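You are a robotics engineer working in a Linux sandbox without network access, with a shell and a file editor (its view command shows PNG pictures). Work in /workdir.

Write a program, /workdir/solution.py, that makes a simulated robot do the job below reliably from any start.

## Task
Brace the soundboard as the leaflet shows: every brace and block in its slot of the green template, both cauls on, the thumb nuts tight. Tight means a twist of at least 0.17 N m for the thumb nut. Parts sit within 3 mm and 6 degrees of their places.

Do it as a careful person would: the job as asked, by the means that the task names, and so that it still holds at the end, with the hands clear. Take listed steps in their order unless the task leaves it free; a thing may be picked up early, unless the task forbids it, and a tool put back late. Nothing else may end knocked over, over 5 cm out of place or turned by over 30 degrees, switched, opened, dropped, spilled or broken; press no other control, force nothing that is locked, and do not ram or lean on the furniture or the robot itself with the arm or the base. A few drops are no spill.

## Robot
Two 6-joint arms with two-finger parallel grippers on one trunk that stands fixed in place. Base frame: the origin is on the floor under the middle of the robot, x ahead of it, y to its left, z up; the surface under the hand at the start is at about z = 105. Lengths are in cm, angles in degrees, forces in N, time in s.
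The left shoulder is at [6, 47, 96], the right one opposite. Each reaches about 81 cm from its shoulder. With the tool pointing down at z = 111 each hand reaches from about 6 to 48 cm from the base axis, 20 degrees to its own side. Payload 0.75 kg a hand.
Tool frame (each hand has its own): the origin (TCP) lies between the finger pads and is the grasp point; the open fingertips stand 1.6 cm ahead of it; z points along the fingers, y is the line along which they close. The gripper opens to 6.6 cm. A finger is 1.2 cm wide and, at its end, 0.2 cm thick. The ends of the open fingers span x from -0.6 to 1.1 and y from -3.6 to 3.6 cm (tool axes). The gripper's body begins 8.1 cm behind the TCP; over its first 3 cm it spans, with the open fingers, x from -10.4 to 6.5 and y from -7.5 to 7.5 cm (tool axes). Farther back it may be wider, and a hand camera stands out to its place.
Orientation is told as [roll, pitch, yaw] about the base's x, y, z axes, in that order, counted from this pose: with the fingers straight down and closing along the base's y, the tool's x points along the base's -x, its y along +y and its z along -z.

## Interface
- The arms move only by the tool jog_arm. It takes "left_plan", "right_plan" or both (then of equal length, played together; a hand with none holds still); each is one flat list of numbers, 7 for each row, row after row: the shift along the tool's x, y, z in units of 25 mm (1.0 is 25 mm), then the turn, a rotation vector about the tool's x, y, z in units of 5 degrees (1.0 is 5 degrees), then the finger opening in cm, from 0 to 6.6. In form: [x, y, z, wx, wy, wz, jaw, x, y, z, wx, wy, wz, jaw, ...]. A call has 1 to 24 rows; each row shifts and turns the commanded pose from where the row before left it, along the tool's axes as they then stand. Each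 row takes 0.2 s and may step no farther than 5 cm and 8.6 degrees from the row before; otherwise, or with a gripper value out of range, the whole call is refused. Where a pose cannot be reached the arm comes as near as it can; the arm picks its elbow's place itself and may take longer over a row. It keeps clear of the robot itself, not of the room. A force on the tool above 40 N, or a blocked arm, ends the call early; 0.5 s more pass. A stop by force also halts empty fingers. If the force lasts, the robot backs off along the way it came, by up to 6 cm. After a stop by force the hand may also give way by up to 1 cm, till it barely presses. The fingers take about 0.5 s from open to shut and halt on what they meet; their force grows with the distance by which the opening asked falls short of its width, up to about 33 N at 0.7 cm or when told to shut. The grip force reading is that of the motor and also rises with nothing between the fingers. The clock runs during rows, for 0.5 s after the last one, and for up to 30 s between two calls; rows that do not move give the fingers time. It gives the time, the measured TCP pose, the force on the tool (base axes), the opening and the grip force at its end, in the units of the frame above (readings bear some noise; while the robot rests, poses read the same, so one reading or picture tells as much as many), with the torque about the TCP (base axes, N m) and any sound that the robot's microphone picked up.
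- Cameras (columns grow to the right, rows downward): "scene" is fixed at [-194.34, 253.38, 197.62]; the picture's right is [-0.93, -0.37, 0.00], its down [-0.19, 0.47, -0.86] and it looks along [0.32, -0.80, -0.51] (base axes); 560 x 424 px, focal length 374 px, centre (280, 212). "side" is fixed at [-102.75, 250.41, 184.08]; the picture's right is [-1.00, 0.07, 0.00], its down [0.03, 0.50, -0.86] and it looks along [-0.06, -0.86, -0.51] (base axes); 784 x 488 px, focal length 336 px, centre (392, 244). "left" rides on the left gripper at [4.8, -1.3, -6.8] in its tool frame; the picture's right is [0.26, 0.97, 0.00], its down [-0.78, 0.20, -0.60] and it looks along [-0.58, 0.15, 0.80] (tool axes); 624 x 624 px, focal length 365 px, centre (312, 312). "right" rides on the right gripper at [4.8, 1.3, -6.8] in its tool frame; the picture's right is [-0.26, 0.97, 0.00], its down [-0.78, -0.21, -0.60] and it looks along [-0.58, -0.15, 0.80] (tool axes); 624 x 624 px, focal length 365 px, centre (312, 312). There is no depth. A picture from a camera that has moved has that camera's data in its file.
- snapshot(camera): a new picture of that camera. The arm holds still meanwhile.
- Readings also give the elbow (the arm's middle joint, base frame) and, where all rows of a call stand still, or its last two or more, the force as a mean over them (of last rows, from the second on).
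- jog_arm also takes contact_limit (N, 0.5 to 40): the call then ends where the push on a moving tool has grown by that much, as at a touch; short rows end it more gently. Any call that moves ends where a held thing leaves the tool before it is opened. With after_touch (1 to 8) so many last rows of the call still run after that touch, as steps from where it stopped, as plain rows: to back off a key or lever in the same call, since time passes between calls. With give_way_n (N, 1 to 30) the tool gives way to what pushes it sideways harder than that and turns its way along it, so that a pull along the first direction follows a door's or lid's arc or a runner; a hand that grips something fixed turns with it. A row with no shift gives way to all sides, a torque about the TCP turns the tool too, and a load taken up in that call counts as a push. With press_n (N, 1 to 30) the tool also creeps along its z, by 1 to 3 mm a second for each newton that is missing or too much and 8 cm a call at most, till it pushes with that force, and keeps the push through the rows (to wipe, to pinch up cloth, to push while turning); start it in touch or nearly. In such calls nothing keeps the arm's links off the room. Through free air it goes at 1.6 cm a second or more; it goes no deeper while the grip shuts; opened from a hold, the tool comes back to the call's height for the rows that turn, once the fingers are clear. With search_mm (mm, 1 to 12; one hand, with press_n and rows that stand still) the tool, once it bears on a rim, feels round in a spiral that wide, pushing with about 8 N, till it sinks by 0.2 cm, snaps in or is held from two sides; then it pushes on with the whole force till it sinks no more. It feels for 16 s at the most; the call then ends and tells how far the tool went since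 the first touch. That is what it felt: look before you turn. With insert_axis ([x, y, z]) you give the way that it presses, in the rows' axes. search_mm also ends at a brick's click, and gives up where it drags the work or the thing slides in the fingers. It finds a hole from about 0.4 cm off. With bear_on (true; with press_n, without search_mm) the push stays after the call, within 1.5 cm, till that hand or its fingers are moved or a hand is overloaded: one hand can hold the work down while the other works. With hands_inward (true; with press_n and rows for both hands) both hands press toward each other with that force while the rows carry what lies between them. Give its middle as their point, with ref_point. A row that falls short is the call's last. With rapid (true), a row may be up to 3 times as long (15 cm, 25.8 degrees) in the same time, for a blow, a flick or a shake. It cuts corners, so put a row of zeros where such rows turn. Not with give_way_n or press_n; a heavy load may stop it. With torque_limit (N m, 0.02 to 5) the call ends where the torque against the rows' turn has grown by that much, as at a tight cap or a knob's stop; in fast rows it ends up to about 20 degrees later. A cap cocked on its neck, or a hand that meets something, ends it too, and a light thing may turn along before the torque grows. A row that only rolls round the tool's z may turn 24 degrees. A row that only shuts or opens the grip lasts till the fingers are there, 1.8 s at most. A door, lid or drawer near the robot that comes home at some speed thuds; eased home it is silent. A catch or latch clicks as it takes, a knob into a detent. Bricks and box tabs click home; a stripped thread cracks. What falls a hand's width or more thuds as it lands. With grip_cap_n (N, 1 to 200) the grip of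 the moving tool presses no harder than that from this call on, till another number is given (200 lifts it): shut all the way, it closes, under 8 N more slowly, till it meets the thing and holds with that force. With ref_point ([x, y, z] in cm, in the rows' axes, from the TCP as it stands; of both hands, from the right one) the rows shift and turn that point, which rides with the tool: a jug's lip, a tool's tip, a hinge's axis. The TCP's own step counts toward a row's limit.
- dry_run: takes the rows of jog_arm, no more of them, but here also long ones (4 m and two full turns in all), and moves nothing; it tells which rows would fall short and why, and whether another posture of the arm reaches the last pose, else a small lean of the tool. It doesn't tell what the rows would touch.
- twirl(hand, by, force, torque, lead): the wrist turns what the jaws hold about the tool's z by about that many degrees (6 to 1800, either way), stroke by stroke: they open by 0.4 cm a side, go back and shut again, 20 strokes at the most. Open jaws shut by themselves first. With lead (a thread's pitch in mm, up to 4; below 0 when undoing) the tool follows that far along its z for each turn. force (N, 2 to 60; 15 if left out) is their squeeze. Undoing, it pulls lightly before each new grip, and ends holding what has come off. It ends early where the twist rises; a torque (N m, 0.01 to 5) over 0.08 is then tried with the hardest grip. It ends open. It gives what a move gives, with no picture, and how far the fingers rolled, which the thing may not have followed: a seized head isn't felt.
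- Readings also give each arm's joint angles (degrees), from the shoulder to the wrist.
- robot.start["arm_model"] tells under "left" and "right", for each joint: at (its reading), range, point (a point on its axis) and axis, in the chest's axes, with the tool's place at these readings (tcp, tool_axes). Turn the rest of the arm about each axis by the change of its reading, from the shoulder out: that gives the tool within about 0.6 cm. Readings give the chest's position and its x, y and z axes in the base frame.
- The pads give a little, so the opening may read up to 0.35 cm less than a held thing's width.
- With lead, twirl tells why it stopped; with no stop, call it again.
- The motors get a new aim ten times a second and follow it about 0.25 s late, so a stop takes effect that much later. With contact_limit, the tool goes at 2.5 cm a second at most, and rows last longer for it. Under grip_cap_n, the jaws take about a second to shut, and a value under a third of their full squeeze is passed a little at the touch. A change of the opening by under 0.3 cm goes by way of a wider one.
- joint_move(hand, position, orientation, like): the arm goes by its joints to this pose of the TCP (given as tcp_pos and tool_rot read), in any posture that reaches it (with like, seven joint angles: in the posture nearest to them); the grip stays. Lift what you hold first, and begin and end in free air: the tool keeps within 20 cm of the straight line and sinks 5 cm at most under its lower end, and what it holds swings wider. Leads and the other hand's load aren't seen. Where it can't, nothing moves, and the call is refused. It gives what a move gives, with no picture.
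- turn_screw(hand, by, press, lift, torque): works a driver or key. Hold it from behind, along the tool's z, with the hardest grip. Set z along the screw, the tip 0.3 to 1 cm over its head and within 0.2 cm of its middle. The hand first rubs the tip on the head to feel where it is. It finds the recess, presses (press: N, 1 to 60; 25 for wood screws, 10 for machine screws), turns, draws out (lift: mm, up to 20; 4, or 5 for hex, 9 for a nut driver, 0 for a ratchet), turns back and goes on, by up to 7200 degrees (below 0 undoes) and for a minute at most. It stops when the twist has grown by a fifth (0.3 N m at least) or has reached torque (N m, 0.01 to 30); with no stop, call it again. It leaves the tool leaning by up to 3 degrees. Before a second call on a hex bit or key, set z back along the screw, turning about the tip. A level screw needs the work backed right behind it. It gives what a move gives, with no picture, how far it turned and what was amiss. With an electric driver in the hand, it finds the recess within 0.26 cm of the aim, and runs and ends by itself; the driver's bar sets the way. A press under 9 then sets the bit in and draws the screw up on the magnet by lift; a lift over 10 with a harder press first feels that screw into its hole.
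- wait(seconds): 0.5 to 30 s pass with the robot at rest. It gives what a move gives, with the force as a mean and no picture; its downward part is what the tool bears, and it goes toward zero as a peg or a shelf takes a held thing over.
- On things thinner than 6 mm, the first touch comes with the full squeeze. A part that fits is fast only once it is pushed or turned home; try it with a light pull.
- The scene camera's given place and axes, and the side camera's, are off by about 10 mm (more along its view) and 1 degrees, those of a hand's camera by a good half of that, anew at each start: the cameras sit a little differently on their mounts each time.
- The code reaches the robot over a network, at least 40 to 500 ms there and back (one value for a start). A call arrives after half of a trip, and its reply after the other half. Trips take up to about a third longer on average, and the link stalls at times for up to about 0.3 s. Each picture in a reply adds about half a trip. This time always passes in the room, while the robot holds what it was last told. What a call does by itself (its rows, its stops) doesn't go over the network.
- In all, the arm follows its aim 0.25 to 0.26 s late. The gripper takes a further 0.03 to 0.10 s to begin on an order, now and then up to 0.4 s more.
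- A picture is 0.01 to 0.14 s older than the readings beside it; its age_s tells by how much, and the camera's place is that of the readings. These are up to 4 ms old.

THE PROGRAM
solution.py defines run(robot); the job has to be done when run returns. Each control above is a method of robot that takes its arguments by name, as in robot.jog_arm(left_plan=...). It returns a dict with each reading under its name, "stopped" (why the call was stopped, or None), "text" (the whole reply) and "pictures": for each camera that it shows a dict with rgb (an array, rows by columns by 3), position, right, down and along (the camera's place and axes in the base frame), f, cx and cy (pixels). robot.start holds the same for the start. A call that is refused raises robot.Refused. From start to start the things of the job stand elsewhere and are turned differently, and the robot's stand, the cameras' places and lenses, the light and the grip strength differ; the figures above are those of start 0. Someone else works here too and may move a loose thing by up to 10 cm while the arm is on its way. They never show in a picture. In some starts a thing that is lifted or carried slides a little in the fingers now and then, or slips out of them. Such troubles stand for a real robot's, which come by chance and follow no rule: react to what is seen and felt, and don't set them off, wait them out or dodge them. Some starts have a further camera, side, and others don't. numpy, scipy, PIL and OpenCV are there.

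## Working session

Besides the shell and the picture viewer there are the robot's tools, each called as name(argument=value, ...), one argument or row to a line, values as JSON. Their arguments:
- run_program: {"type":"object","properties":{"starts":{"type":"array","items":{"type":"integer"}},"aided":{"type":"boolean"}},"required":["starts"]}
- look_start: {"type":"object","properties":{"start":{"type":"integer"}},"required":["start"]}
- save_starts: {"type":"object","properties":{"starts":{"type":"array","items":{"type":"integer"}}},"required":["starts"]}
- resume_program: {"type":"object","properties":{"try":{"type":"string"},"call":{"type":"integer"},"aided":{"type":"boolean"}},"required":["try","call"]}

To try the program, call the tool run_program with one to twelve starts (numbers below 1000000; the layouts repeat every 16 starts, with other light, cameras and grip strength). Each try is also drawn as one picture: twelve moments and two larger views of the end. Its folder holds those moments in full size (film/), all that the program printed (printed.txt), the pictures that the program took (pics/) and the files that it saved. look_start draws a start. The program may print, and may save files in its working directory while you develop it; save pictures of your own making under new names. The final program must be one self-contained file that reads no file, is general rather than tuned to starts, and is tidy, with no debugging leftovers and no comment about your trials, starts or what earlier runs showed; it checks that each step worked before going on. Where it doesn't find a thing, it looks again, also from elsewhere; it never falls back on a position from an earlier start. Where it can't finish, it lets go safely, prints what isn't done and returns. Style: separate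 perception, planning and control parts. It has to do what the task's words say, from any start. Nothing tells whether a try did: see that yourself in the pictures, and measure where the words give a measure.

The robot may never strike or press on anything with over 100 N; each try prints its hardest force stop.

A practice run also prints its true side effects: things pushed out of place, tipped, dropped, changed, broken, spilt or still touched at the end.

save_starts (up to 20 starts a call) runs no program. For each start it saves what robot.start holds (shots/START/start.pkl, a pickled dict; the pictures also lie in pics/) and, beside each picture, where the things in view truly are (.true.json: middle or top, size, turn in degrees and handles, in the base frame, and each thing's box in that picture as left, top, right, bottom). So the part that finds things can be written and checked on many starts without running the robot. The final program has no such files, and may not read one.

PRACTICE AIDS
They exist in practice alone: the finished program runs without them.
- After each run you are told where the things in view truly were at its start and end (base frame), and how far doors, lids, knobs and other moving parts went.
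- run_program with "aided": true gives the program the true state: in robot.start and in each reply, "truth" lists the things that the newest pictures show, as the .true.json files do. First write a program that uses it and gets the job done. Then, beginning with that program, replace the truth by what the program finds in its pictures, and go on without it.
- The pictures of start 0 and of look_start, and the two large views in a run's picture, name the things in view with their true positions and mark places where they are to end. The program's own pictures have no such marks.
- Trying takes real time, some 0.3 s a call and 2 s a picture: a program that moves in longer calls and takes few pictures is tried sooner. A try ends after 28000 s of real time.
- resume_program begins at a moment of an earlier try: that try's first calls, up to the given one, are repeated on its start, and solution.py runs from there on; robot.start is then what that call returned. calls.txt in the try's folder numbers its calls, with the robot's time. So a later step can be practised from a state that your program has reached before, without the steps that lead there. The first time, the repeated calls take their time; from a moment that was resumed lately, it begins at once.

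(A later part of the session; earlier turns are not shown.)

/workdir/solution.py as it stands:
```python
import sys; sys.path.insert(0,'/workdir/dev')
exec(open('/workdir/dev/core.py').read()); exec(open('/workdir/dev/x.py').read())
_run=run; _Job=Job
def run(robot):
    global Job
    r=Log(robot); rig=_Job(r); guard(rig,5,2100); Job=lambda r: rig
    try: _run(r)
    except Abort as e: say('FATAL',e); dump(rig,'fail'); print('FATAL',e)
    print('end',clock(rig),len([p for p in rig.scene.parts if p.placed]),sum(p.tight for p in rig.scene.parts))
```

```bash
cd /workdir; cat src/h_hands.py; cat dev/core.py dev/x.py dev/edit.sh
```

```text
IN_PADS = (0, 2, 4)
LEDGES = {UPPER_CROSS: LOWER_CROSS.size[2], CAUL: STUD_TOP_Z - COLLAR_Z, NUT: STUD_TOP_Z - COLLAR_Z - CAUL.size[2]}
SWAYS = {"brace": ((0.25, 0.3, 0), (0.35, 0.3, 0.8), (0.25, 0.2, 0.5), (0.5, 0.45, 1.2)),
         "block": ((0.25, 0.25, 0), (0.35, 0.35, 1.5), (0.2, 0.2, 1), (0.5, 0.5, 2.5)),
         "caul": ((0.25, 0.25, 0), (0.35, 0.3, 0.6), (0.2, 0.2, 0.4), (0.55, 0.4, 1)),
         "nut": ((0.15, 0.15, 0), (0.22, 0.22, 0), (0.12, 0.12, 0), (0.3, 0.3, 0))}
PRESSES = ((3.5, 1.0, 0.5), (6, 1.8, 1.0), (8, 2.2, 1.5))
MESHES = ((0.3, 0.3, 0.4), (0.4, 0.4, 1.0), (0.2, 0.2, 1.6), (0.55, 0.55, 0.8))
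SNUG, TIGHT = 0.22, 0.42     # twists as read, in N m: more than a free nut gives, and ample


class Hands(Rig):
    """Takes parts up, sets them down and fits them into their places."""

    def pick(self, side, part, grasp):
        """Takes hold of a part and lifts it a little."""
        arm = self.arms[side]
        rise = UP * (part.kind.size[2] - carry(grasp.tool, (PAD_X, 0, TIP_Z))[2] + 1.8)
        self.travel(side, shifted(part.pose @ grasp.tool, rise), grasp.opening)
        if not self.scene.track(self.look(side), part):
            raise Lost(part)
        tool = part.pose @ grasp.tool
        arm.settle(shifted(tool, rise * 0.7), 0.25, 1)
        arm.follow(straight(shifted(tool, rise * 0.7), tool, 0.8))
        arm.settle(tool, 0.15, 2)
        miss = difference(tool, arm.tool)
        if np.linalg.norm(miss[:3]) < 0.5:
            arm.set_jaw(0.0)
        say('  pick miss', f6(miss[:3]), 'gap', arm.gap, 'after', f6(difference(tool, arm.tool)[:3]))
        if not -0.4 < arm.gap - grasp.width < 0.15:
            arm.set_jaw(grasp.opening)
            arm.follow(straight(arm.tool, shifted(tool, rise)))
            raise Setback(f"the fingers missed the {part.kind.name}")
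        tip = carry(inverse(part.pose) @ arm.tool, (PAD_X, 0, TIP_Z)) - carry(grasp.tool, (PAD_X, 0, TIP_Z))
        pitch = difference(tool, arm.tool)[4]
        along = grasp.held[:3, :3] @ np.diag([1, 0, 1]) @ grasp.held[:3, :3].T
        held = shifted(grasp.held, along @ tip) @ pose((PAD_X, 0, TIP_Z)) @ pose(rotation=rot(1, pitch)) @ pose((-PAD_X, 0, -TIP_Z))
        self.loads[side] = Load(part, grasp, inverse(held))
        part.slot = None
        if not arm.follow(straight(arm.tool, shifted(arm.tool, UP * 1.5), 0.75)):
            raise Setback(arm.stopped)

    def check_hold(self, side):
        """Measures how the part sits in the fingers."""
        load, view = self.loads[side], self.look(side)
        kind, guess = load.part.kind, view.tool @ load.hold
        crosswise = abs(load.hold[1, 0]) > 0.7 and kind is not NUT
        in_pads = (1, 2, 3) if crosswise else (0, 1, 2) if kind is NUT else IN_PADS
        spread = np.array([0.04, 0.04, 0.08, 0.4, 0.4, 0.3])
        spread[in_pads[0]] = 0.12
        fit = fit_part(kind, guess, [view], (), range(6), spread)
        found = search_part(kind, guess, view, in_pads, (0.8, 0.5, 0.5 if kind is NUT else 6))
        slid = fit_part(kind, found, [view], (), range(6), spread * 2)
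        say('  hold', *[f and '[%s | %.2f]' % (f6(difference(guess, f.pose)), f.agreement) for f in (fit, slid)])
        if slid and slid.agreement > (fit.agreement if fit else 0) + 0.15:
            fit = slid
        if fit and fit.agreement > 0.4:
            load.hold = inverse(view.tool) @ fit.pose

    def bring(self, side, goal, height):
        """Carries the held part to that height over its goal."""
        self.travel(side, shifted(goal, UP * height) @ inverse(self.loads[side].hold))

    def work(self, side, goal, way):
        """Takes the held part along a way of poses and pushes in its goal's frame. Gives the height at which it ends."""
        arm, hold, (poses, pushes) = self.arms[side], self.loads[side].hold, way
        if not arm.follow(goal @ poses @ inverse(hold), in_touch=True, pushes=pushes @ goal[:3, :3].T):
            raise Setback(arm.stopped)
        say('   work%d' % len(poses), f6(difference(goal, arm.tool @ hold)), arm.force, live(self, self.loads[side].part))
        return self.offset(side, goal)[2]

    def offset(self, side, goal):
        """Where the held part is, in its goal's frame."""
        return (inverse(goal) @ self.arms[side].tool @ self.loads[side].hold)[:3, 3]

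    def release(self, side):
        """Lets go of the held part where it is, and lifts the fingers off it."""
        arm, load = self.arms[side], self.loads[side]
        tool = arm.tool
        load.part.pose = tool @ load.hold
        arm.relax()
        arm.set_jaw(load.grasp.opening)
        self.loads[side] = None
        rise = load.part.kind.size[2] - carry(inverse(load.hold), (PAD_X, 0, TIP_Z))[2] + 1.0
        arm.follow(straight(tool, shifted(tool, UP * rise), 0.8))

    def put_down(self, side, goal):
        """Sets the held part down on a flat surface."""
        part = self.loads[side].part
        self.bring(side, goal, 1.2)
        self.check_hold(side)
        self.work(side, goal, touch_way(0.9))
        self.release(side)
        part.pose, part.distance = laid_flat(part.pose, goal[2, 3]), np.inf

    def set_aside(self, side):
        """Sets the held part down at the handiest free place."""
        load, relief = self.loads[side], self.scene.relief(self.loads[side].part)
        rests = np.concatenate([places(self.scene, relief, load.part.kind) for places in (places_on_bench, places_on_template)])
        tools = rests @ inverse(load.hold)
        costs = posture_costs(self.calibration, side, tools) + np.linalg.norm(difference(self.arms[side].tool, tools), axis=1) / 30
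        for n in np.argsort(costs)[:100]:
            if np.isfinite(costs[n]) and hand_is_clear(relief, tools[n], (load.grasp.width + 0.4, load.grasp.opening)):
                return self.put_down(side, rests[n])
        raise Setback(f"no room to set the {load.part.kind.name} down")

    def hover(self, side, goal, height):
        """Brings the held part to that height over its goal, from above."""
        arm, held = self.arms[side], inverse(self.loads[side].hold)
        for _ in range(3):
            arm.follow([shifted(goal, UP * (height + h)) @ held for h in (0.5, 0.6, 0.4, 0.2, 0)])
            arm.learn_lag(0.3)
            say('   hover', f6(self.offset(side, goal) - height * UP))
            if np.linalg.norm(self.offset(side, goal) - height * UP) < 0.42:
                break

    def feel_height(self, side, goal):
        """Touches the held part down beside its slot, to learn exactly how far it stands out of the fingers."""
        load = self.loads[side]
        aside = goal @ pose((0.6 * bool(load.part.kind.notch), 0.6, SLOT_DEPTH))
        self.arms[side].follow([shifted(aside, 0.9 * UP) @ inverse(load.hold)])
        error = self.work(side, aside, touch_way(0.6))
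        if abs(error) < 0.4:
            load.hold = shifted(load.hold, -error * load.hold[:3, 2])

    def press_home(self, side, goal, height, home):
        """Works a part that has found its way in down to that height. Tells whether it got there."""
        for press in PRESSES:
            while True:
                before, height = height, self.work(side, goal, circling_way(max(height - 0.6, home - 0.1), *press))
                if height < home:
                    return True
                if height > before - 0.15:
                    break
        return False

    def mesh(self, side, goal):
        """Sways the upper cross brace on through the lower one and into its slot.

        It is not lifted again, as it would take the lower one along.
        """
        offset, stalls = self.offset(side, goal), 0
        while offset[2] > 0.05 and stalls < (2 if offset[2] < 0.22 else 8):
            aim = goal @ pose(np.clip(-offset, -0.4, 0.4) * (1, 1, 0) * bool(stalls))
            say('   mesh', MESHES[stalls % len(MESHES)], f6(offset))
            height = self.work(side, aim, sway_way(offset[2], 0.15, *MESHES[stalls % len(MESHES)], 0.1))
            stalls = 0 if height < offset[2] - 0.15 else stalls + 1
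            offset = self.offset(side, goal)

    def seat(self, side, place):
        """Fits the held part into a place, given in the board's frame. Tells whether it felt it go in."""
        kind = self.loads[side].part.kind
        ledge, slotted = LEDGES.get(kind, SLOT_DEPTH), kind.family in ("brace", "block")
        home = 0.05 if slotted else 0.2 + NUT_RUN * (kind is NUT)
        for sway in SWAYS[kind.family]:
            self.bring(side, self.scene.board @ place, ledge + 1.2)
            self.check_hold(side)
            goal = self.scene.board @ place
            self.scene.loosen_board(0.05, 0.12)
            if ledge == SLOT_DEPTH:
                self.feel_height(side, goal)
            for sink in (0.6, 0.1, 0.6):
                self.hover(side, goal, ledge + 0.45)
                say('   sway', sway, sink)
                height = self.work(side, goal, sway_way(ledge, 0.3, *sway, sink))
                if height > ledge - (0.12 if ledge == SLOT_DEPTH else 0.3):
                    continue
                if kind is UPPER_CROSS:
                    self.mesh(side, goal)
                    return True
                if height < home - 0.05 or self.press_home(side, goal, height, home):
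                    return True
                break
        return False

    def drag(self, arm, shift, width):
        """Moves the hand by so much against a load, adding to its aim what it still lacks. Gives how far it got."""
        start = aim = arm.tool
        way = unit(shift)
        for _ in range(10 + int(np.linalg.norm(shift))):
            lack = (shift - arm.tool[:3, 3] + start[:3, 3]) * (1, 1, 0)
            say('   drag', f6(lack), arm.gap, arm.force, board_truth(self))
            if lack @ way < 0.6 or abs(arm.gap - width) > 0.4:
                break
            before, aim = aim, shifted(aim, lack - way * max(0.0, lack @ way - 1.5) - 0.3 * way)
            if not arm.follow(straight(before, aim, 0.5), in_touch=True):
                break
        return (arm.tool[:3, 3] - start[:3, 3]) * (1, 1, 0)

    def slide_board(self, shift):
        """Slides the board over the bench by a caul or a stud."""
        plan = plan_handle(self.scene, shift)
        if plan is None:
            raise Setback("no handle of the board is in reach")
        side, handle, grasp = plan
        paint(self.scene.bare, carry(self.scene.board, BOARD_SOLID.corners), 1)
        arm = self.use(side)
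        self.travel(side, shifted(self.scene.board @ handle @ grasp.tool, 5 * UP), grasp.opening)
        self.look(side)
        tool = self.scene.board @ handle @ grasp.tool
        arm.follow(straight(arm.tool, tool, 1.0))
        arm.settle(tool, 0.2, 2)
        arm.set_jaw(0.0)
        moved = self.drag(arm, shift, grasp.width)
        arm.relax()
        arm.set_jaw(grasp.opening)
        self.scene.loosen_board(0.6, 3.0, shifted(self.scene.board, moved))
        arm.follow(straight(arm.tool, shifted(arm.tool, 5 * UP), 1.0))
        self.sight_board_anew(side)

    def move_board(self, goal):
        """Slides the board to a point of the bench, in stages."""
        for _ in range(8):
            lack = goal - self.scene.board[:3, 3]
            if np.linalg.norm(lack) < 1.3:
                return True
            self.slide_board(lack / np.ceil(np.linalg.norm(lack) / 11))
        return False

    def centre_on(self, side, nut):
        """Measures where a nut is, from between the open fingers, in case the board has crept."""
        if not self.scene.track_nut(self.look(side), nut):
            raise Setback("the thumb nut isn't on its stud")

    def grip_nut(self, arm, tools):
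        """Opens the hand, swings it back along a stroke and shuts it on the nut."""
        at = np.linalg.norm(difference(arm.tool, tools)[:, 3:], axis=1).argmin()
        if not arm.follow([*tools[at:2:-4], tools[1], tools[0], tools[0]], NUT_OPENING, jaw_first=True, rapid=True):
            raise Setback(arm.stopped)
        arm.anchor()
        if np.linalg.norm(difference(arm.tool, tools[0])[:3]) > 0.3:
            arm.follow([tools[0]])
            arm.settle(tools[0], 0.3, 2)
        miss = carry(arm.tool, (PAD_X, 0, 1.1)) - carry(tools[0], (PAD_X, 0, 1.1))
        arm.set_jaw(0.0)
        say('   grip', f6(miss), arm.gap)
        if abs(arm.gap - NUT_GAP) > 0.25:
            raise Setback("the fingers missed the thumb nut")

    def spin_nut(self, arm, nut, sweep):
        """Turns the gripped nut by up to so much. Tells whether it ran freely."""
        quick = tilt_of(arm.tool) > 168 and nut.turned + sweep < NUT_TURN - 150
        angles = np.linspace(0, sweep, int(sweep / (20 if quick else 8)) + 2)[1:]
        arm.follow(turned_about(arm.tool, nut.centre, angles), torque_limit=0.15 if quick else 0.1, rapid=bool(quick))
        return not arm.stopped and arm.torque[2] < SNUG

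    def prove_tight(self, arm, nut, sweep):
        """Turns the gripped nut on in small steps. Tells whether the twist rose to that of a tight nut, and held."""
        twists = []
        for tool in turned_about(arm.tool, nut.centre, np.arange(4, min(sweep, 48) + 1, 4)):
            if not arm.follow([tool], in_touch=bool(twists)):
                raise Setback(arm.stopped)
            twists.append(arm.torque[2])
            if twists[-1] > TIGHT or (len(twists) > 2 and twists[-3] > SNUG and np.mean(twists[-3:]) > SNUG):
                say('   proof', f6(twists), 'ok')
                return True
        say('   proof', f6(twists))
        return False

    def screw_down(self, nut):
        """Turns a nut that sits on its stud, stroke by stroke, till it is tight. Tells whether it is."""
        side, stroke = best_stroke(self.scene, nut.slot, self.scene.board)
        if len(stroke) < 5:
            raise Setback("no room to turn the thumb nut")
        arm, seat = self.use(side), (self.scene.board @ PLACES[nut.slot][1])[:3, 3]
        stroke, middle, sweep = shifted(stroke, -seat), len(stroke) // 2, 5 * len(stroke) - 5
        nut.pose = self.scene.board @ nut_place(nut.slot, nut.turned)
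        say(' screw', nut.slot, side, sweep, 'lean %.0f' % (180 - tilt_of(stroke[0])), 't', clock(self))
        self.travel(side, shifted(stroke[middle], nut.pose[:3, 3] + 2.5 * UP), NUT_OPENING)
        self.centre_on(side, nut)
        arm.follow([shifted(stroke[middle], nut.pose[:3, 3] + h * UP) for h in (1.6, 0.8, 0)])
        free, nut.tight = nut.turned < NUT_TURN, False
        for count in range(1, int(1.6 * NUT_TURN / sweep) + 6):
            self.grip_nut(arm, shifted(stroke, nut.pose[:3, 3]))
            gripped, before = arm.tool, nut_place(nut.slot, nut.turned)
            if free:
                free = self.spin_nut(arm, nut, sweep)
            else:
                nut.tight = self.prove_tight(arm, nut, sweep)
                free = arm.torque[2] < 0.7 * SNUG
            nut.turned += (20 - yaw_of(arm.tool @ inverse(gripped))) % 360 - 20
            nut.pose = nut.pose @ inverse(before) @ nut_place(nut.slot, nut.turned)
            say('  stroke %.0f' % nut.turned, free, arm.torque[2], arm.gap, live(self, nut), board_truth(self))
            if nut.tight or not free or count % 5 == 0:
                arm.relax()
                arm.set_jaw(NUT_OPENING)
                arm.anchor()
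                if nut.tight:
                    break
                self.scene.loosen_board(0.1, 0.3)
                self.centre_on(side, nut)
        arm.follow(straight(arm.tool, shifted(arm.tool, 3 * UP), 1.0), NUT_OPENING, jaw_first=True)
        nut.pose = self.scene.board @ nut_place(nut.slot, NUT_TURN if nut.tight else nut.turned)
        self.scene.loosen_board(0.3, 1.0)
        self.sight_board_anew(side)
        return nut.tight
import glob as _g
for _f in sorted(_g.glob('/workdir/src/*.py')): exec(compile(open(_f).read(),_f,'exec'))
np.set_printoptions(precision=2,suppress=True,linewidth=170)
"""experiment helpers, exec'd after core"""
import pickle,time,os
from explib import Log
_out=open('notes.txt','a')
def say(*a):
    print(*a,file=_out); _out.flush()
_snap=Arm.snapshot
VIEWS=[]
def _s(self):
    v=_snap(self); VIEWS.append(v); return v
Arm.snapshot=_s
_send=Arm.send
LAG=[]
def _sd(self,commands,**o):
    k=self.command_known; q0=self.joints
    r=_send(self,commands,**o)
    LAG.append((self.side,k and r,self.rising.copy(),q0,self.joints,backward(self.side,self.command)[0],self.aim,self.force,self.gap))
    if self.stopped: say('STOP',self.side,self.stopped)
    elif k and not self.command_known: say('SHORT',self.side,[l[:200] for l in self.robot.last['text'].split('\n') if 'reach' in l or 'touch' in l or 'press' in l or 'sank' in l])
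    return r
Arm.send=_sd
def ncalls(rig): return rig.arms['left'].robot.n
def dump(rig,name):
    sc=rig.scene; c=sc.calibration
    d=dict(before=c.before,cal=(c.values,c.board_guess,c.covariance,[(s.side,s.joints,s.camera,s.covariance,s.on_board) for s in c.sightings]),
      parts=[{**p.__dict__,'kind':p.kind.name} for p in sc.parts],scene={k:v for k,v in sc.__dict__.items() if k not in('calibration','parts')},
      arms={s:{k:v for k,v in a.__dict__.items() if k not in('robot','calibration')} for s,a in rig.arms.items()},lag=LAG,
      views=[(v.side,v.joints,v.gap,v.focal) for v in VIEWS],call=ncalls(rig))
    pickle.dump(d,open(name+'.pkl','wb')); say('DUMP',name,'call',ncalls(rig),'clock',rig.arms['left'].robot.last['clock'])
def restore_scene(sc,d):
    c=sc.calibration; c.values,c.board_guess,c.covariance,S=d['cal']; c.sightings=[Sighting(*s) for s in S]
    K={k.name:k for k in KINDS}; sc.parts=[]
    for p in d['parts']:
        q=Part(K[p['kind']],p['pose']); p.pop('placed',0); q.__dict__.update({**p,'kind':K[p['kind']]}); sc.parts.append(q)
    sc.__dict__.update(d['scene'])
    if 'before' in d: c.before=d['before']
    else: sc.home=sc.board; sc.counts={k:3 for k in sc.counts}
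def restore(rig,f):
    d=pickle.load(open(f,'rb')); restore_scene(rig.scene,d)
    for s,a in rig.arms.items():
        a.__dict__.update(d['arms'][s])
        if a.trim.shape!=(6,): a.trim=np.zeros(6)
    rig.arms['left'].robot.n=d['call']
def f6(a): return ' '.join('%.2f'%x for x in a)
def slot_pose(sc,n):
    k,x,y,yaw=SLOTS[n]; return sc.board@flat_pose(x,y,FLOOR_Z,yaw)
def orient(p):
    if p.notch_votes<0: p.pose=p.pose@HALF_TURN; p.notch_votes*=-1
def truth(rig,part):
    t=[x for x in rig.arms['left'].robot.truth if x['name']==part.kind.name]
    t=min(t,key=lambda x:np.linalg.norm(np.array(x['centre'])-part.centre),default=None)
    return t and (t['centre'],t['yaw'],t['tilt'],t['foot_top_z'])
def clock(rig): return rig.arms['left'].robot.last['clock']
_dump,_restore=dump,restore
def dump(rig,name):
    _dump(rig,name); d=pickle.load(open(name+'.pkl','rb'))
    d['loads']={s:l and (rig.scene.parts.index(l.part),l.grasp.__dict__,l.hold) for s,l in rig.loads.items()}
    pickle.dump(d,open(name+'.pkl','wb'))
def restore(rig,f):
    _restore(rig,f); d=pickle.load(open(f,'rb'))
    for s,l in d.get('loads',{}).items(): rig.loads[s]=l and Load(rig.scene.parts[l[0]],Grasp(**l[1]),l[2])
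def gdesc(g):
    T=g.held; return '(u%.0f l%.0f'%(carry(T,(PAD_X,0,TIP_Z))[0],np.degrees(np.arccos(min(1,-T[2,2]))))+(' r%d'%g.roll if g.roll else '')+')'
def _things(rig): return rig.arms['left'].robot.last.get('truth') or []
def live(rig,part):
    t=[x for x in (rig.arms['left'].robot.truth+_things(rig)) if part.kind.name in x['name']]
    t=min(t[::-1],key=lambda x:np.linalg.norm(np.array(x['centre'])-part.centre),default=None)
    return t and (t['centre'],t['yaw'],t['tilt'])
def true_offset(rig,part):
    T=rig.arms['left'].robot.truth; b=[x for x in T if 'board' in x['name']]; t=[x for x in T if part.kind.name in x['name']]
    if not t: return None
    t=min(t,key=lambda x:np.linalg.norm(np.array(x['centre'])-part.centre))
    s='foot %.1f tilt %d'%(t['foot_top_z'][0],t['tilt'])
    return s
def board_truth(rig):
    b=[x for x in _things(rig) if 'board' in x['name']]
    return b and (b[0]['centre'],b[0]['yaw'],b[0]['foot_top_z'][0])
def live(rig,part):
    T=rig.arms['left'].robot.truth; l=[x for x in rig.loads.values() if x and x.part is part]
    c=carry([rig.arms[s].tool@x.hold for s,x in rig.loads.items() if x and x.part is part][0],(0,0,part.kind.size[2]/2)) if l else part.centre
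    t=[x for x in _things(rig) if part.kind.name in x['name']]
    t=min(t,key=lambda x:np.linalg.norm(np.array(x['centre'])-c),default=None)
    return t and np.linalg.norm(np.array(t['centre'])-c)<4 and 'T %.1f/%d'%(t['foot_top_z'][0],t['tilt'])
def full(rig,name):
    t=[x for x in _things(rig) if name in x['name']]
    return t and '%s y%d t%d %s'%(t[0]['centre'],t[0]['yaw'],t[0]['tilt'],t[0]['foot_top_z'])
def seen(rig,side,goal):
    l=rig.loads[side]; v=rig.look(side); k=l.part.kind; g=v.tool@l.hold
    f=search_part(k,g,v,IN_PADS,(.5,.4,4),sunk=True); f=fit_part(k,f,[v],(),range(6),np.array([.3,.04,.15,.4,2,.3]),sunk=True)
    return f and f6(difference(goal,f.pose))+' a%.2f'%f.agreement
class Abort(Exception): pass
def guard(rig,setbacks,limit):
    rec=rig.recover; n=[0]; look=rig.look
    def r(t):
        n[0]+=1; dump(rig,'s%d'%n[0])
        if n[0]>setbacks: raise Abort('too many setbacks')
        return rec(t)
    def l(side):
        if clock(rig)>limit: raise Abort('clock')
        v=look(side); say('  pic',ncalls(rig)); return v
    rig.recover=r; rig.look=l
#!/bin/bash
# usage: dev/edit.sh <<'E' ... E   (python with rep/cut), then lint
cd /workdir/dev; (echo "from ed import *"; cat) > /workdir/dev/_e.py; python _e.py && python lint.py $1
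```

```bash
cd /workdir; cat dev/explib.py | head -70; grep -n -B12 -A4 -m2 "STOP" runs/030_start41/notes.txt | cut -c1-220; grep -n -B8 -A3 -m1 "STOP" runs/030_start39/notes.txt | cut -c1-220
```

```text
import numpy as np, pickle, time
from kin import *
class Log:
    def __init__(s,robot):
        s.n=0; s.r=robot; s.Refused=robot.Refused; s.start=robot.start; s.last=robot.start; s.f=open('log.pkl','wb'); s.put('start',{},robot.start); s.t0=time.time()
    def put(s,n,k,a):
        b=dict(a); b.pop('text',None) if n=='snapshot' else None
        b['pictures']={c:{x:y for x,y in p.items() if x!='rgb'} for c,p in a.get('pictures',{}).items()}
        pickle.dump((n,k,b),s.f); s.f.flush()
    def __getattr__(s,n):
        def f(**k):
            s.n+=1; a=getattr(s.r,n)(**k); s.put(n,k,a)
            if 'clock' in a: s.last=a
            if n=='snapshot': s.truth=a.get('truth') or []
            return a
        return f
class Arm:
    def __init__(s,robot,side):
        s.r=robot; s.side=side; s.jaw=6.6; s.sync()
    def get(s,k): return s.r.last[s.side+'_'+k]
    def sync(s): s.p=np.array(s.get('tcp_pos')); s.R=rpy(s.get('tool_rot'))
    def rows(s,p,R,jaw=None,step=2.5,ang=6):
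        if jaw is not None: s.jaw=jaw
        rv=Rot.from_matrix(s.R.T@R).as_rotvec(degrees=True)
        n=int(max(1,np.ceil(np.linalg.norm(p-s.p)/step),np.ceil(np.linalg.norm(rv)/ang)))
        d=(p-s.p)/n; out=[]
        for i in range(n):
            out.append(list(s.R.T@d/2.5)+list(rv/n/5)+[s.jaw])
            s.R=s.R@Rot.from_rotvec(rv/n,degrees=True).as_matrix(); s.p=s.p+d
        return out
    def go(s,p,r,jaw=None,step=2.5,ang=6,hold=0,quiet=False,**k):
        R=rpy(r) if np.shape(r)==(3,) else r
        p=np.array(p,float)
        if ik(s.side,p,R) is None: print('UNREACHABLE',p,r)
        rows=s.rows(p,R,jaw,step,ang)+[[0]*6+[s.jaw]]*hold
        while rows:
            a=s.r.jog_arm(**{s.side+'_plan':[float(x) for r_ in rows[:24] for x in r_]},**k); rows=rows[24:]
            if a['stopped']: break
        if not quiet: print('GO',s.side,p.round(2),to_rpy(R).round(1),'->',s.get('tcp_pos'),s.get('tool_rot'),'F',s.get('force'),'q',s.get('joint angles'),'gap',s.get('finger_gap'),s.get('grasp_force'),a['stopped'],a['clock'])
        return a
    def snap(s): return s.r.snapshot(camera=s.side)
def pose(yaw,pitch,roll=0):
    return rz(yaw)@ry(pitch)@rx(roll)@R0
475-   grip 0.07 0.12 0.19 2.37
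476-  stroke 1398 True 0.03 2.37 T 85.6/0 []
477-  board None None
478-  pic 525
479-  tracknut ('-0.11 0.12 0.08', '0.76')
480-   grip 0.06 0.08 0.18 2.33
481-  stroke 1678 True 0.03 2.33 T 85.5/0 []
482-   grip -0.10 0.08 0.18 2.38
483-  stroke 1957 True -0.02 2.38 T 85.4/0 []
484-   grip -0.07 0.01 0.23 2.37
485-  stroke 2237 True 0.04 2.37 T 85.3/0 []
486-   grip -0.06 0.20 0.17 2.34
487:STOP left stopped in row 21 (left hand): the torque grew by the amount asked; the commanded pose is now the measured one
488-  stroke 2390 False -0.19 2.33 T 85.3/0 []
489-  board 0.01 0.27 0.07 0.08 0.23 -0.46 
490-  pic 545
491-  tracknut ('0.11 -0.10 -0.03', '0.75')
--
527-   grip 0.08 -0.11 -0.03 2.37
528-  stroke 1399 True 0.02 2.37 T 85.5/0 []
529-  board None None
530-  pic 596
531-  tracknut ('0.02 -0.06 0.09', '0.72')
532-   grip 0.13 -0.14 0.00 2.35
533-  stroke 1679 True 0.07 2.34 T 85.5/0 []
534-   grip 0.11 -0.12 0.14 2.36
535-  stroke 1959 True -0.01 2.34 T 85.4/0 []
536-   grip 0.16 -0.12 0.10 2.38
537-  stroke 2238 True 0.08 2.37 T 85.3/0 []
538-   grip 0.05 -0.04 0.23 2.36
539:STOP right stopped in row 3 (right hand): the torque grew by the amount asked; the commanded pose is now the measured one
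540-  stroke 2241 False -0.1 2.37 T 85.3/0 []
541-  board None None
542-  pic 613
543-  tracknut ('0.08 -0.04 0.10', '0.72')
738-  board None None
739-  pic 779
740-  tracknut ('-0.06 -0.01 -0.03', '0.79')
741-   grip -0.04 -0.22 -0.14 2.37
742-  stroke 1678 True 0.03 2.36 T 85.4/0 ([49.6, 1.4, 83.3], -90.0, 80.0)
743-   grip -0.05 -0.16 -0.19 2.35
744-  stroke 1958 True 0.04 2.35 T 85.4/0 ([49.6, 1.4, 83.3], -90.0, 80.0)
745-   grip -0.06 -0.26 -0.12 2.33
746:STOP left stopped in row 10 (left hand): the torque grew by the amount asked; the commanded pose is now the measured one
747-  stroke 2212 False -0.19 2.32 T 85.3/0 ([49.6, 1.4, 83.3], -90.0, 80.0)
748-  board None None
749-  pic 793
```

```bash
cd /workdir; cat dev/mock.py | head -150; cat dev/rv.py dev/mont.py dev/lint.py
```

```text
"""offline stand-in for the robot: python mock.py LAYOUT [trouble...]; runs solution.py in tmp/mockN"""
import sys,os,pickle,runpy,time,types
import numpy as np, cv2
sys.path.insert(0,'/workdir/dev')
exec(open('/workdir/dev/core.py').read())
LAY=pickle.load(open('/workdir/dev/layouts.pkl','rb'))
COL={'brace':(205,180,160),'block':(140,88,78),'caul':(100,66,56),'nut':(150,122,45)}
def faces(s):
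    out=[]
    for p in s.planes:
        c=s.corners[np.abs(s.corners@p[:3]+p[3])<1e-3]
        if len(c)>=3: out.append((p[:3],c))
    return out
_g=np.mgrid[-25:25:.025,-25:25:.025].transpose(1,2,0)+.0125
_f='/workdir/tmp/mocktex.npy'
if not os.path.exists(_f):
    o=np.zeros((2000,2000),'u1'); cv2.fillPoly(o,[np.round((template_outline(.3)[0][:,::-1]+25)*40-.5).astype('i4')],1)
    gr=(o>0)&(np.linalg.norm(_g-SOUND_HOLE[:2],axis=-1)>SOUND_HOLE[2])
    for k,x,y,a in SLOTS: gr&=(np.abs((_g-(x,y))@rot(2,a)[:2,:2])>(np.array(k.size[:2])+(SLOT_PLAY[::-1] if k.family=='block' else SLOT_PLAY))/2).any(-1)
    np.save(_f,gr+2*cv2.dilate(o,cv2.getStructuringElement(2,(57,57))))
TEX=np.load(_f)
class Refused(Exception): pass
class Mock:
    Refused=Refused
    def __init__(s,lay,troubles=()):
        T=LAY[lay]; b=[t for t in T if t['name']=='bracing board']; c=b[0]['centre'] if b else [50,2]
        s.board=flat_pose(c[0],c[1]+.5,0,0); s.home=s.board.copy(); s.parts=[]; s.t=0; s.troubles=list(troubles); s.rng=np.random.default_rng(lay); s.picks=0
        for t in T:
            k=[k for k in KINDS if k.name in t['name']]
            if k: s.parts.append(types.SimpleNamespace(kind=k[0],pose=flat_pose(*t['centre'][:2],80,t['yaw']+90*(k[0].family=='block')),slot=None,angle=0))
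        if sum(p.kind is NUT for p in s.parts)<4: s.parts.append(types.SimpleNamespace(kind=NUT,pose=flat_pose(*{2:(52,-51),5:(47,-44),10:(44,-49),12:(31,-44)}[lay],80,0),slot=None,angle=0))
        s.cmd={'left':tool_pose((37.6,25.85,104.75)),'right':tool_pose((37,-65.9,108.4))}
        s.tool=dict(s.cmd); s.gap={k:6.6 for k in SIDES}; s.held={k:None for k in SIDES}; s.tz={k:0. for k in SIDES}
        s.aim={k:backward(k,s.cmd[k])[0] for k in SIDES}; s.rising={k:np.zeros(6,bool) for k in SIDES}; s.start=s.reply()
    def truth(s):
        return [dict(name=p.kind.name,centre=carry(p.pose,(0,0,p.kind.size[2]/2)).round(1).tolist(),yaw=round(yaw_of(p.pose)),tilt=round(tilt_of(p.pose)),foot_top_z=[round(p.pose[2,3],1),0]) for p in s.parts]+[dict(name='bracing board',centre=s.board[:3,3].round(1).tolist(),yaw=round(yaw_of(s.board)),tilt=0,foot_top_z=[80,0])]
    def reply(s,stopped=None,text=''):
        r=dict(clock=round(s.t,1),stopped=stopped,text=text,pictures={},truth=s.truth())
        for k in SIDES:
            r.update({k+'_tcp_pos':s.tool[k][:3,3].round(2).tolist(),k+'_tool_rot':np.round(pose_angles(s.tool[k]),1).tolist(),k+'_force':[0,0,0],k+'_wrist_torque':[0,0,s.tz[k]+.05],
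              k+'_finger_gap':s.gap[k],k+'_joint angles':np.insert(backward(k,s.tool[k])[0],2,0).round(1).tolist()})
        return r
    def support(s,p,T):
        for n,(k,G) in enumerate(PLACES):
            G=s.board@G
            if k is p.kind and all(q.slot!=n for q in s.parts if q is not p) and np.linalg.norm(G[:2,3]-T[:2,3])<(.12 if k is NUT else .25) and (k is NUT or abs(G[:3,0]@T[:3,0])>.99) and (not k.notch or G[:3,0]@T[:3,0]>0): return G[2,3]+.53*(k is NUT),n
        L=carry(inverse(s.board),T[:3,3])
        if p.kind in(NUT,CAUL) and min(abs(L[1]+2),abs(L[1]+14.2))<1 and abs(abs(L[0])-13.8*(p.kind is NUT))<1: return 86.5,None
        if abs(L[0])<16.8 and abs(L[1]+.5)<22.5: return (83.95 if p.kind is UPPER_CROSS and np.hypot(L[0]-1.6,L[1]+.4)<1.5 else 82.7),None
        return 80,None
    def go(s,k,cmd,jaw,o):
        q,spare=backward(k,cmd); text=''
        if spare<0: text='out of reach'; cmd=forward(k,q)
        s.cmd[k]=cmd; ch=q-s.aim[k]; s.aim[k]=q; s.rising[k]=np.where(abs(ch)>.005,ch>0,s.rising[k])
        a=types.SimpleNamespace(side=k,rising=np.ones(6,bool),trim=0); lo=Arm.lag(a,q); a.rising=~a.rising; hi=Arm.lag(a,q)
        old=s.tool[k]; T=forward(k,np.clip(backward(k,old)[0],q+lo,q+hi)); h=s.held[k]; stop=None; s.tz[k]=0
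        if h and jaw>s.gap[k]+.1:
            if h[0]=='part': s.drop(h[1],True)
            s.held[k]=h=None
        if h and h[0]=='part':
            p=h[1]; P=T@h[2]
            top=86.5 if p.kind in(NUT,CAUL) else 83.95 if p.kind is UPPER_CROSS else 82.7
            if p.slot is not None and P[2,3]<top: G=s.board@PLACES[p.slot][1]; T=shifted(T,(G[:3,3]-P[:3,3])*(1,1,0)); P=T@h[2]
            else: p.slot=None
            z,n=s.support(p,P)
            if P[2,3]<top and n is not None: p.slot=n; p.z0=z
            if P[2,3]<z: T=shifted(T,UP*(z-P[2,3])+(old[:3,3]-T[:3,3])*(.7,.7,0)*(n is None))
            p.pose=T@h[2]
            if 'slip%d'%s.picks in s.troubles and np.linalg.norm(p.pose[:2,3]-h[3])>6:
                s.troubles.remove('slip%d'%s.picks); s.drop(p,False); s.held[k]=None; s.gap[k]=0.; stop='the held thing left the tool'
        elif h and h[0]=='board':
            d=(T[:3,3]-old[:3,3])*(1,1,0); s.board=shifted(s.board,d)
            for p in s.parts:
                if p.pose[2,3]>81.5: p.pose=shifted(p.pose,d)
        elif h and h[0]=='nut':
            p=h[1]; p.angle-=turn_vector(T[:3,:3]@old[:3,:3].T)[2]; s.tz[k]=max(0,p.angle-2180)*.02
            p.pose=shifted(s.board@PLACES[p.slot][1],UP*.53*max(0,1-p.angle/2180))
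            if s.tz[k]>o.get('torque_limit',9): stop='torque'
        s.tool[k]=T
        if not s.held[k]:
            if jaw<s.gap[k]-.1: s.grasp(k,jaw)
            else: s.gap[k]=jaw
        return stop,text
    def drop(s,p,gently):
        z,n=s.support(p,p.pose); p.slot=n if gently else None
        if p.slot is None: p.pose=laid_flat(p.pose,z)
        else: G=s.board@PLACES[n][1]; p.pose=shifted(G if G[:3,0]@p.pose[:3,0]>0 else G@HALF_TURN,UP*(z-G[2,3]))
    def grasp(s,k,jaw):
        T=s.tool[k]; line=carry(T,np.c_[np.full(41,PAD_X),np.linspace(-1,1,41)*s.gap[k]/2,np.full(41,1.3)]); s.gap[k]=jaw
        for p in s.parts:
            if p.kind.solid.moved(p.pose).clearance(line).min()<0:
                y=np.abs(T[:3,1]@p.pose[:3,0])>.8 and p.kind.family=='block'; s.gap[k]=p.kind.size[0 if y else 1]-.12
                if p.slot is not None and p.kind is NUT: s.held[k]=('nut',p)
                elif p.slot is not None and p.kind is CAUL: s.held[k]=('board',)
                else:
                    H=inverse(T)@p.pose; ax=0 if y else 1
                    if p.kind is not NUT:
                        v=H[:3,ax]*np.sign(H[1,ax]); c=carry(inverse(H),(PAD_X,0,1.3)); c[ax]=0
                        H=pose((PAD_X,0,1.3),turn(np.degrees(np.arcsin(np.linalg.norm(np.cross(v,(0,1,0)))))*unit(np.cross(v,(0,1,0))))@H[:3,:3])@pose(-c)
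                    s.picks+=1; p.z0=p.pose[2,3]; s.held[k]=('part',p,H,p.pose[:2,3].copy())
                return
        if min(x.moved(s.board).clearance(line).min() for x in STUD_SOLIDS)<0: s.gap[k]=1.48; s.held[k]=('board',)
    def jog_arm(s,left_plan=None,right_plan=None,**o):
        k='left' if left_plan else 'right'; R=np.reshape(left_plan or right_plan,(-1,7)); m=3 if o.get('rapid') else 1; text=''
        if len(R)>24 or (np.linalg.norm(R[:,:3],axis=1)>2*m).any() or (np.linalg.norm(R[:,3:6],axis=1)*5>8.6*m).any() or (R[:,6]<0).any() or (R[:,6]>6.6).any() or not np.isfinite(R).all(): raise Refused('bad rows')
        for r in R:
            s.t+=.2; stop,t=s.go(k,nudged(s.cmd[k],r[:6]*np.repeat([2.5,5],3)),r[6],o); text+=t
            if stop: break
            tip=carry(s.tool[k],(0,0,1.6))
            if 'move%d'%s.picks in s.troubles and not s.held[k] and tip[2]<86:
                for p in [p for p in s.parts if p.pose[2,3]<81 and np.linalg.norm(p.pose[:3,3]-tip)<6][:1]:
                    for _ in range(99):
                        P=shifted(p.pose,rot(2,s.rng.uniform(0,360))[:,0]*s.rng.uniform(4,10)); pts=carry(P,PART_SKIN[p.kind])
                        if (carry(inverse(s.home),pts)[:,0]>-20).all() and min(x.clearance(pts).min() for x in [BOARD_SOLID.moved(s.board)]+[q.kind.solid.moved(q.pose) for q in s.parts if q is not p])>1: p.pose=P; s.troubles.remove('move%d'%s.picks); break
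        s.t+=.8; return s.reply(stop,text)
    def joint_move(s,hand,position,orientation,like):
        s.go(hand,read_pose(position,orientation),0 if s.held[hand] else s.gap[hand],{}); s.t+=1; return s.reply()
    def snapshot(s,camera):
        C=s.tool[camera]@camera_mount(camera); e=C[:3,3]; N=624; f=365.
        u,v=np.meshgrid(np.arange(N,dtype='f4')+.5,np.arange(N,dtype='f4')+.5); D=np.dstack([(u-312)/f,(v-312)/f,u*0+1])@C[:3,:3].T.astype('f4')
        def at(z,B):
            t=(z-e[2])/np.minimum(D[...,2],-1e-3); return (e[:2]-B[:2,3]+D[...,:2]*t[...,None])@B[:2,:2]
        im=np.zeros((N,N,3),'u1')+np.uint8((120,120,125)); P=at(80,s.home); im[(abs(P[...,0]-8.7)<30)&(abs(P[...,1]+.5)<62.5)]=(155,108,66)
        def put(z,col,test): im[test(at(z,s.board))]=col
        def tex(P): I=np.clip((P+25)*40,0,1999).astype(int); return TEX[I[...,0],I[...,1]]
        for z,c in((80.5,(70,50,35)),(81.2,(70,50,35)),(82,(120,86,64))): put(z,c,lambda P:(abs(P[...,0])<16.8)&(abs(P[...,1]+.5)<22.5))
        put(82.35,(200,188,172),lambda P:tex(P)>=2)
        for z in(82.35,82.5): put(z,(48,98,80),lambda P:tex(P)%2==1)
        put(82.7,(58,118,96),lambda P:tex(P)%2==1)
        B=[(x.moved(s.board),(190,190,195),0) for x in STUD_SOLIDS]
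        for p in s.parts:
            k=p.kind; lo=.35*(p.slot is not None and p.slot<13 and not any(h and h[0]=='part' and h[1] is p for h in s.held.values())); c=k.solid.corners.copy(); c[:,2]=np.maximum(c[:,2],lo)
            if k.family in('brace','caul'): c[c[:,2]>.5,2]-=.1
            B.append((Solid(c).moved(p.pose),COL[k.family],p))
        B.sort(key=lambda b:(round(b[0].corners[:,2].min()*1.2),-np.linalg.norm(b[0].corners.mean(0)-e)))
        B+=[(x.moved(s.tool[camera]),(30,30,33),0) for sh in(FINGER_WEDGE,FINGER_ROOT) for x in finger_solids(s.gap[camera],sh)]
        def poly(c,col):
            L=(c-e)@C[:3,:3]; d=L[:,2]-.8; F,K=L[d>0],L[d<=0]
            if len(F):
                L=np.vstack([F,(F[:,None]+(d[d>0,None]/(d[d>0,None]-d[d<=0]))[...,None]*(K-F[:,None])).reshape(-1,3)])
                cv2.fillConvexPoly(im,cv2.convexHull(np.round((312+f*L[:,:2]/L[:,2:]-.5)*16).astype('i4')),[float(x) for x in col],8,4)
        for S,col,p in B:
            for n,c in faces(S):
                if n@(e-c[0])>0: poly(c,np.array(col)*(.66+.34*n[2]+.06*n[0]))
            if p:
                k=p.kind; h=k.size[2]-.1*(k is not NUT); ring=cylinder(1,0,1).corners[::2]
                for x,r in {NUT:[(0,.32)],CAUL:[(13.8,.4),(-13.8,.4)]}.get(k,[]): poly(carry(p.pose,ring*r+(x,0,h)),(45,32,28))
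                if k is LOWER_CROSS: poly(carry(p.pose,np.array([(k.notch+a,b,h) for a in(-.48,.48) for b in(-.45,.45)])),(140,120,105))
                if k is UPPER_CROSS: y=.45*np.sign(carry(inverse(p.pose),e)[1]); poly(carry(p.pose,np.array([(k.notch+a,y,b) for a in(-.48,.48) for b in(0,.8)])),(80,60,50))
        im=np.clip(cv2.GaussianBlur(im.astype('f4'),(0,0),.8)+s.rng.normal(0,1,im.shape),0,255).astype('u1'); s.t+=.3; cv2.imwrite('last.png',im[:,:,::-1])
"""views of a finished run, located with a dumped calibration"""
from off import *
from mont import *
import pickle,glob,os
_c=os.getcwd(); os.chdir('/workdir/tmp'); exec(open('/workdir/dev/x.py').read()); os.chdir(_c)
def run_views(d,pk,which=None):
    sc=Scene(); restore_scene(sc,pickle.load(open(d+'/'+pk+'.pkl','rb')))
    files=sorted(glob.glob(d+'/pics/*.png'),key=lambda f:int(os.path.basename(f).split('_')[0])); snaps=[]; last=None
    for n,k,a in load(d):
        if 'clock' in a: last=a
        if n=='snapshot': snaps.append((k['camera'],dict(a['pictures'][k['camera']]),last))
    V=[]
    for i,((side,p,last),f) in enumerate(zip(snaps,files[-len(snaps):])):
        if which is not None and i not in which and i-len(snaps) not in which: continue
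        p['file']=f; v=mkview(side,p,last); sc.locate(v); v.file=f; V.append(v)
    return sc,V
def draw(v,kind,at,im=None,col=(255,0,0),k=1,**kw):
    im=cv2.resize(v.rgb[:,:,::-1],None,fx=k,fy=k,interpolation=cv2.INTER_CUBIC) if im is None else im
    pts=part_edges(v,kind,at,**kw)[0]
    for q in v.project(carry(at,pts)): cv2.circle(im,tuple(np.round(q*k-.5).astype(int)),1,col,-1)
    return im
def crop(im,c,h,k=1):
    x,y=np.round(np.array(c)*k).astype(int); h=int(h*k); im=cv2.copyMakeBorder(im,h,h,h,h,0); x=np.clip(x,0,im.shape[1]-2*h); y=np.clip(y,0,im.shape[0]-2*h)
    return im[y:y+2*h,x:x+2*h]
import off as _o; _o.say=lambda *a:print(*a); _o.f6=f6
import cv2, numpy as np
def montage(ims,cols=3,scale=1.0,out='/workdir/tmp/a.png',rot=True,labels=None):
    o=[]
    for i,im in enumerate(ims):
        if isinstance(im,str): im=cv2.imread(im)
        if rot: im=cv2.rotate(im,cv2.ROTATE_180)
        if scale!=1: im=cv2.resize(im,None,fx=scale,fy=scale,interpolation=cv2.INTER_AREA if scale<1 else cv2.INTER_CUBIC)
        im=np.ascontiguousarray(im)
        cv2.putText(im,str(labels[i] if labels is not None else i),(3,14),0,0.5,(0,255,255),1,cv2.LINE_AA)
        o.append(im)
    while len(o)%cols: o.append(o[0]*0)
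    cv2.imwrite(out,np.vstack([np.hstack(o[i:i+cols]) for i in range(0,len(o),cols)]))
"""undefined and unused global names in solution.py (after exec)"""
import runpy,os,builtins,dis,types,sys
os.chdir('/workdir/tmp'); g=runpy.run_path('/workdir/solution.py'); seen=set(); used=set(); attrs=set()
def walk(c):
    for i in dis.get_instructions(c):
        if i.opname in('LOAD_GLOBAL',):
            used.add(i.argval)
            if i.argval not in g and not hasattr(builtins,i.argval): print('UNDEFINED',i.argval,c.co_name)
        if i.opname=='LOAD_NAME': used.add(i.argval)
        if i.opname in('LOAD_ATTR','LOAD_METHOD'): attrs.add(i.argval)
    for k in c.co_consts:
        if isinstance(k,types.CodeType): walk(k)
import glob
for f in sorted(glob.glob('/workdir/src/*.py'))+['/workdir/solution.py']: walk(compile(open(f).read(),f,'exec'))
import re
src=''.join(open(f).read() for f in sorted(glob.glob('/workdir/src/*.py')))
defs=set(re.findall(r'def (\w+)',src))|set(re.findall(r'self\.(\w+)(?:, [\w., ]+)? = ',src))|set(re.findall(r', self\.(\w+)',src))|set(re.findall(r'^    (\w+)(?::| =)',src,re.M))
for a in set(re.findall(r'(?:self|arm|scene)\.(\w+)',src)):
    if a not in defs: print('NO ATTR',a)
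if len(sys.argv)>1: print('unused',[n for n in re.findall(r'^\s*def (\w+)',src,re.M)+re.findall(r'^([A-Z_]+)\b',src,re.M) if n not in used and n not in attrs and n[:2]!='__'])
print('ok')
for a in set(re.findall(r'rig\.(\w+)',open('/workdir/solution.py').read()+open('/workdir/dev/x.py').read())):
    if a not in defs: print('NO RIG ATTR',a)
```

```bash
cd /workdir; grep -n -B7 -A3 -m2 "blocked" runs/030_start41/notes.txt | cut -c1-260; echo; grep -n -B9 -A12 -m1 "blocked" runs/030_start39/notes.txt | cut -c1-260; ls runs/030_start41 runs/030_start41/film
```

```text
764-   drag 3.20 0.69 0.00 2.12 [-16.4  15.1   7.6] []
765-   drag 3.01 0.78 0.00 2.13 [-25.4  22.    9.7] []
766-   drag 2.40 1.06 0.00 2.13 [-26.3  20.3   8.4] []
767-   drag 2.23 1.13 0.00 2.13 [-23.5  13.4   8.1] []
768-   drag 2.04 1.17 0.00 2.15 [-29.2  15.2  10.2] []
769-   drag 1.76 1.22 0.00 2.16 [-28.3   9.6   9.1] []
770-   drag 1.62 1.25 0.00 2.14 [-31.   10.1  20.1] []
771:STOP left stopped in row 3 (left hand): the arm was blocked (hand on something outside); the commanded pose is now the measured one
772-FATAL clock
773-DUMP fail call 962 clock 2118.5

808-  pic 877
809-   drag 0.05 9.00 0.00 2.08 [ 5.8 -9.7  0.4] []
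810-   drag 0.26 8.65 -0.00 2.08 [ 18.2 -25.7   0.1] []
811-   drag 0.67 8.11 -0.00 2.08 [ 15.1 -24.8  -0.4] []
812-   drag 0.92 7.64 -0.00 2.1 [ 13.8 -25.7   0.5] []
813-   drag 0.97 7.44 -0.00 2.11 [ 10.5 -28.2  -0.8] []
814-   drag 1.03 7.09 -0.00 2.14 [  6.8 -26.    0.8] []
815-   drag 1.00 6.96 -0.00 2.15 [  4.2 -25.3   0.2] []
816-   drag 0.90 6.68 -0.00 2.16 [  0.8 -26.2  -0.2] []
817:STOP left stopped in row 3 (left hand): the arm was blocked; the commanded pose is now the measured one
818-  board -0.59 0.08 0.10 -0.15 1.08 -0.35 rough
819-  pic 894
820-  board None None
821-  pic 896
822-   drag 0.78 6.64 0.00 2.07 [ 3.  -3.2  7.7] []
823-   drag 0.99 6.31 -0.00 2.07 [ 18.5 -25.1  -4.9] []
824-   drag 1.27 5.88 -0.00 2.07 [ 16.7 -24.7  -4.7] []
825-   drag 1.42 5.62 -0.00 2.11 [ 14.7 -27.2  -4.6] []
826-   drag 1.46 5.45 -0.00 2.11 [ 11.8 -26.2  -4.1] []
827-   drag 1.46 5.40 -0.00 2.16 [  8.7 -27.6  -4.5] []
828-   drag 1.45 5.29 -0.00 2.13 [  6.  -27.   -4.3] []
829-   drag 1.27 4.97 -0.00 2.17 [  1.4 -24.7  -2.1] []
runs/030_start41:
calls.txt
drawn.pkl
fail.pkl
film
film.png
log.pkl
n0.pkl
n1.pkl
n2.pkl
n3.pkl
n4.pkl
n5.pkl
notes.txt
p0.pkl
p1.pkl
p10.pkl
p11.pkl
p12.pkl
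p13.pkl
p14.pkl
p2.pkl
p3.pkl
p4.pkl
p5.pkl
p6.pkl
p7.pkl
p8.pkl
p9.pkl
pics
printed.txt
s1.pkl
solution.py
survey.pkl

runs/030_start41/film:
00_0s.png
01_57s.png
02_109s.png
03_190s.png
04_300s.png
05_470s.png
06_764s.png
07_946s.png
08_1169s.png
09_1445s.png
10_1781s.png
11_2119s.png
```

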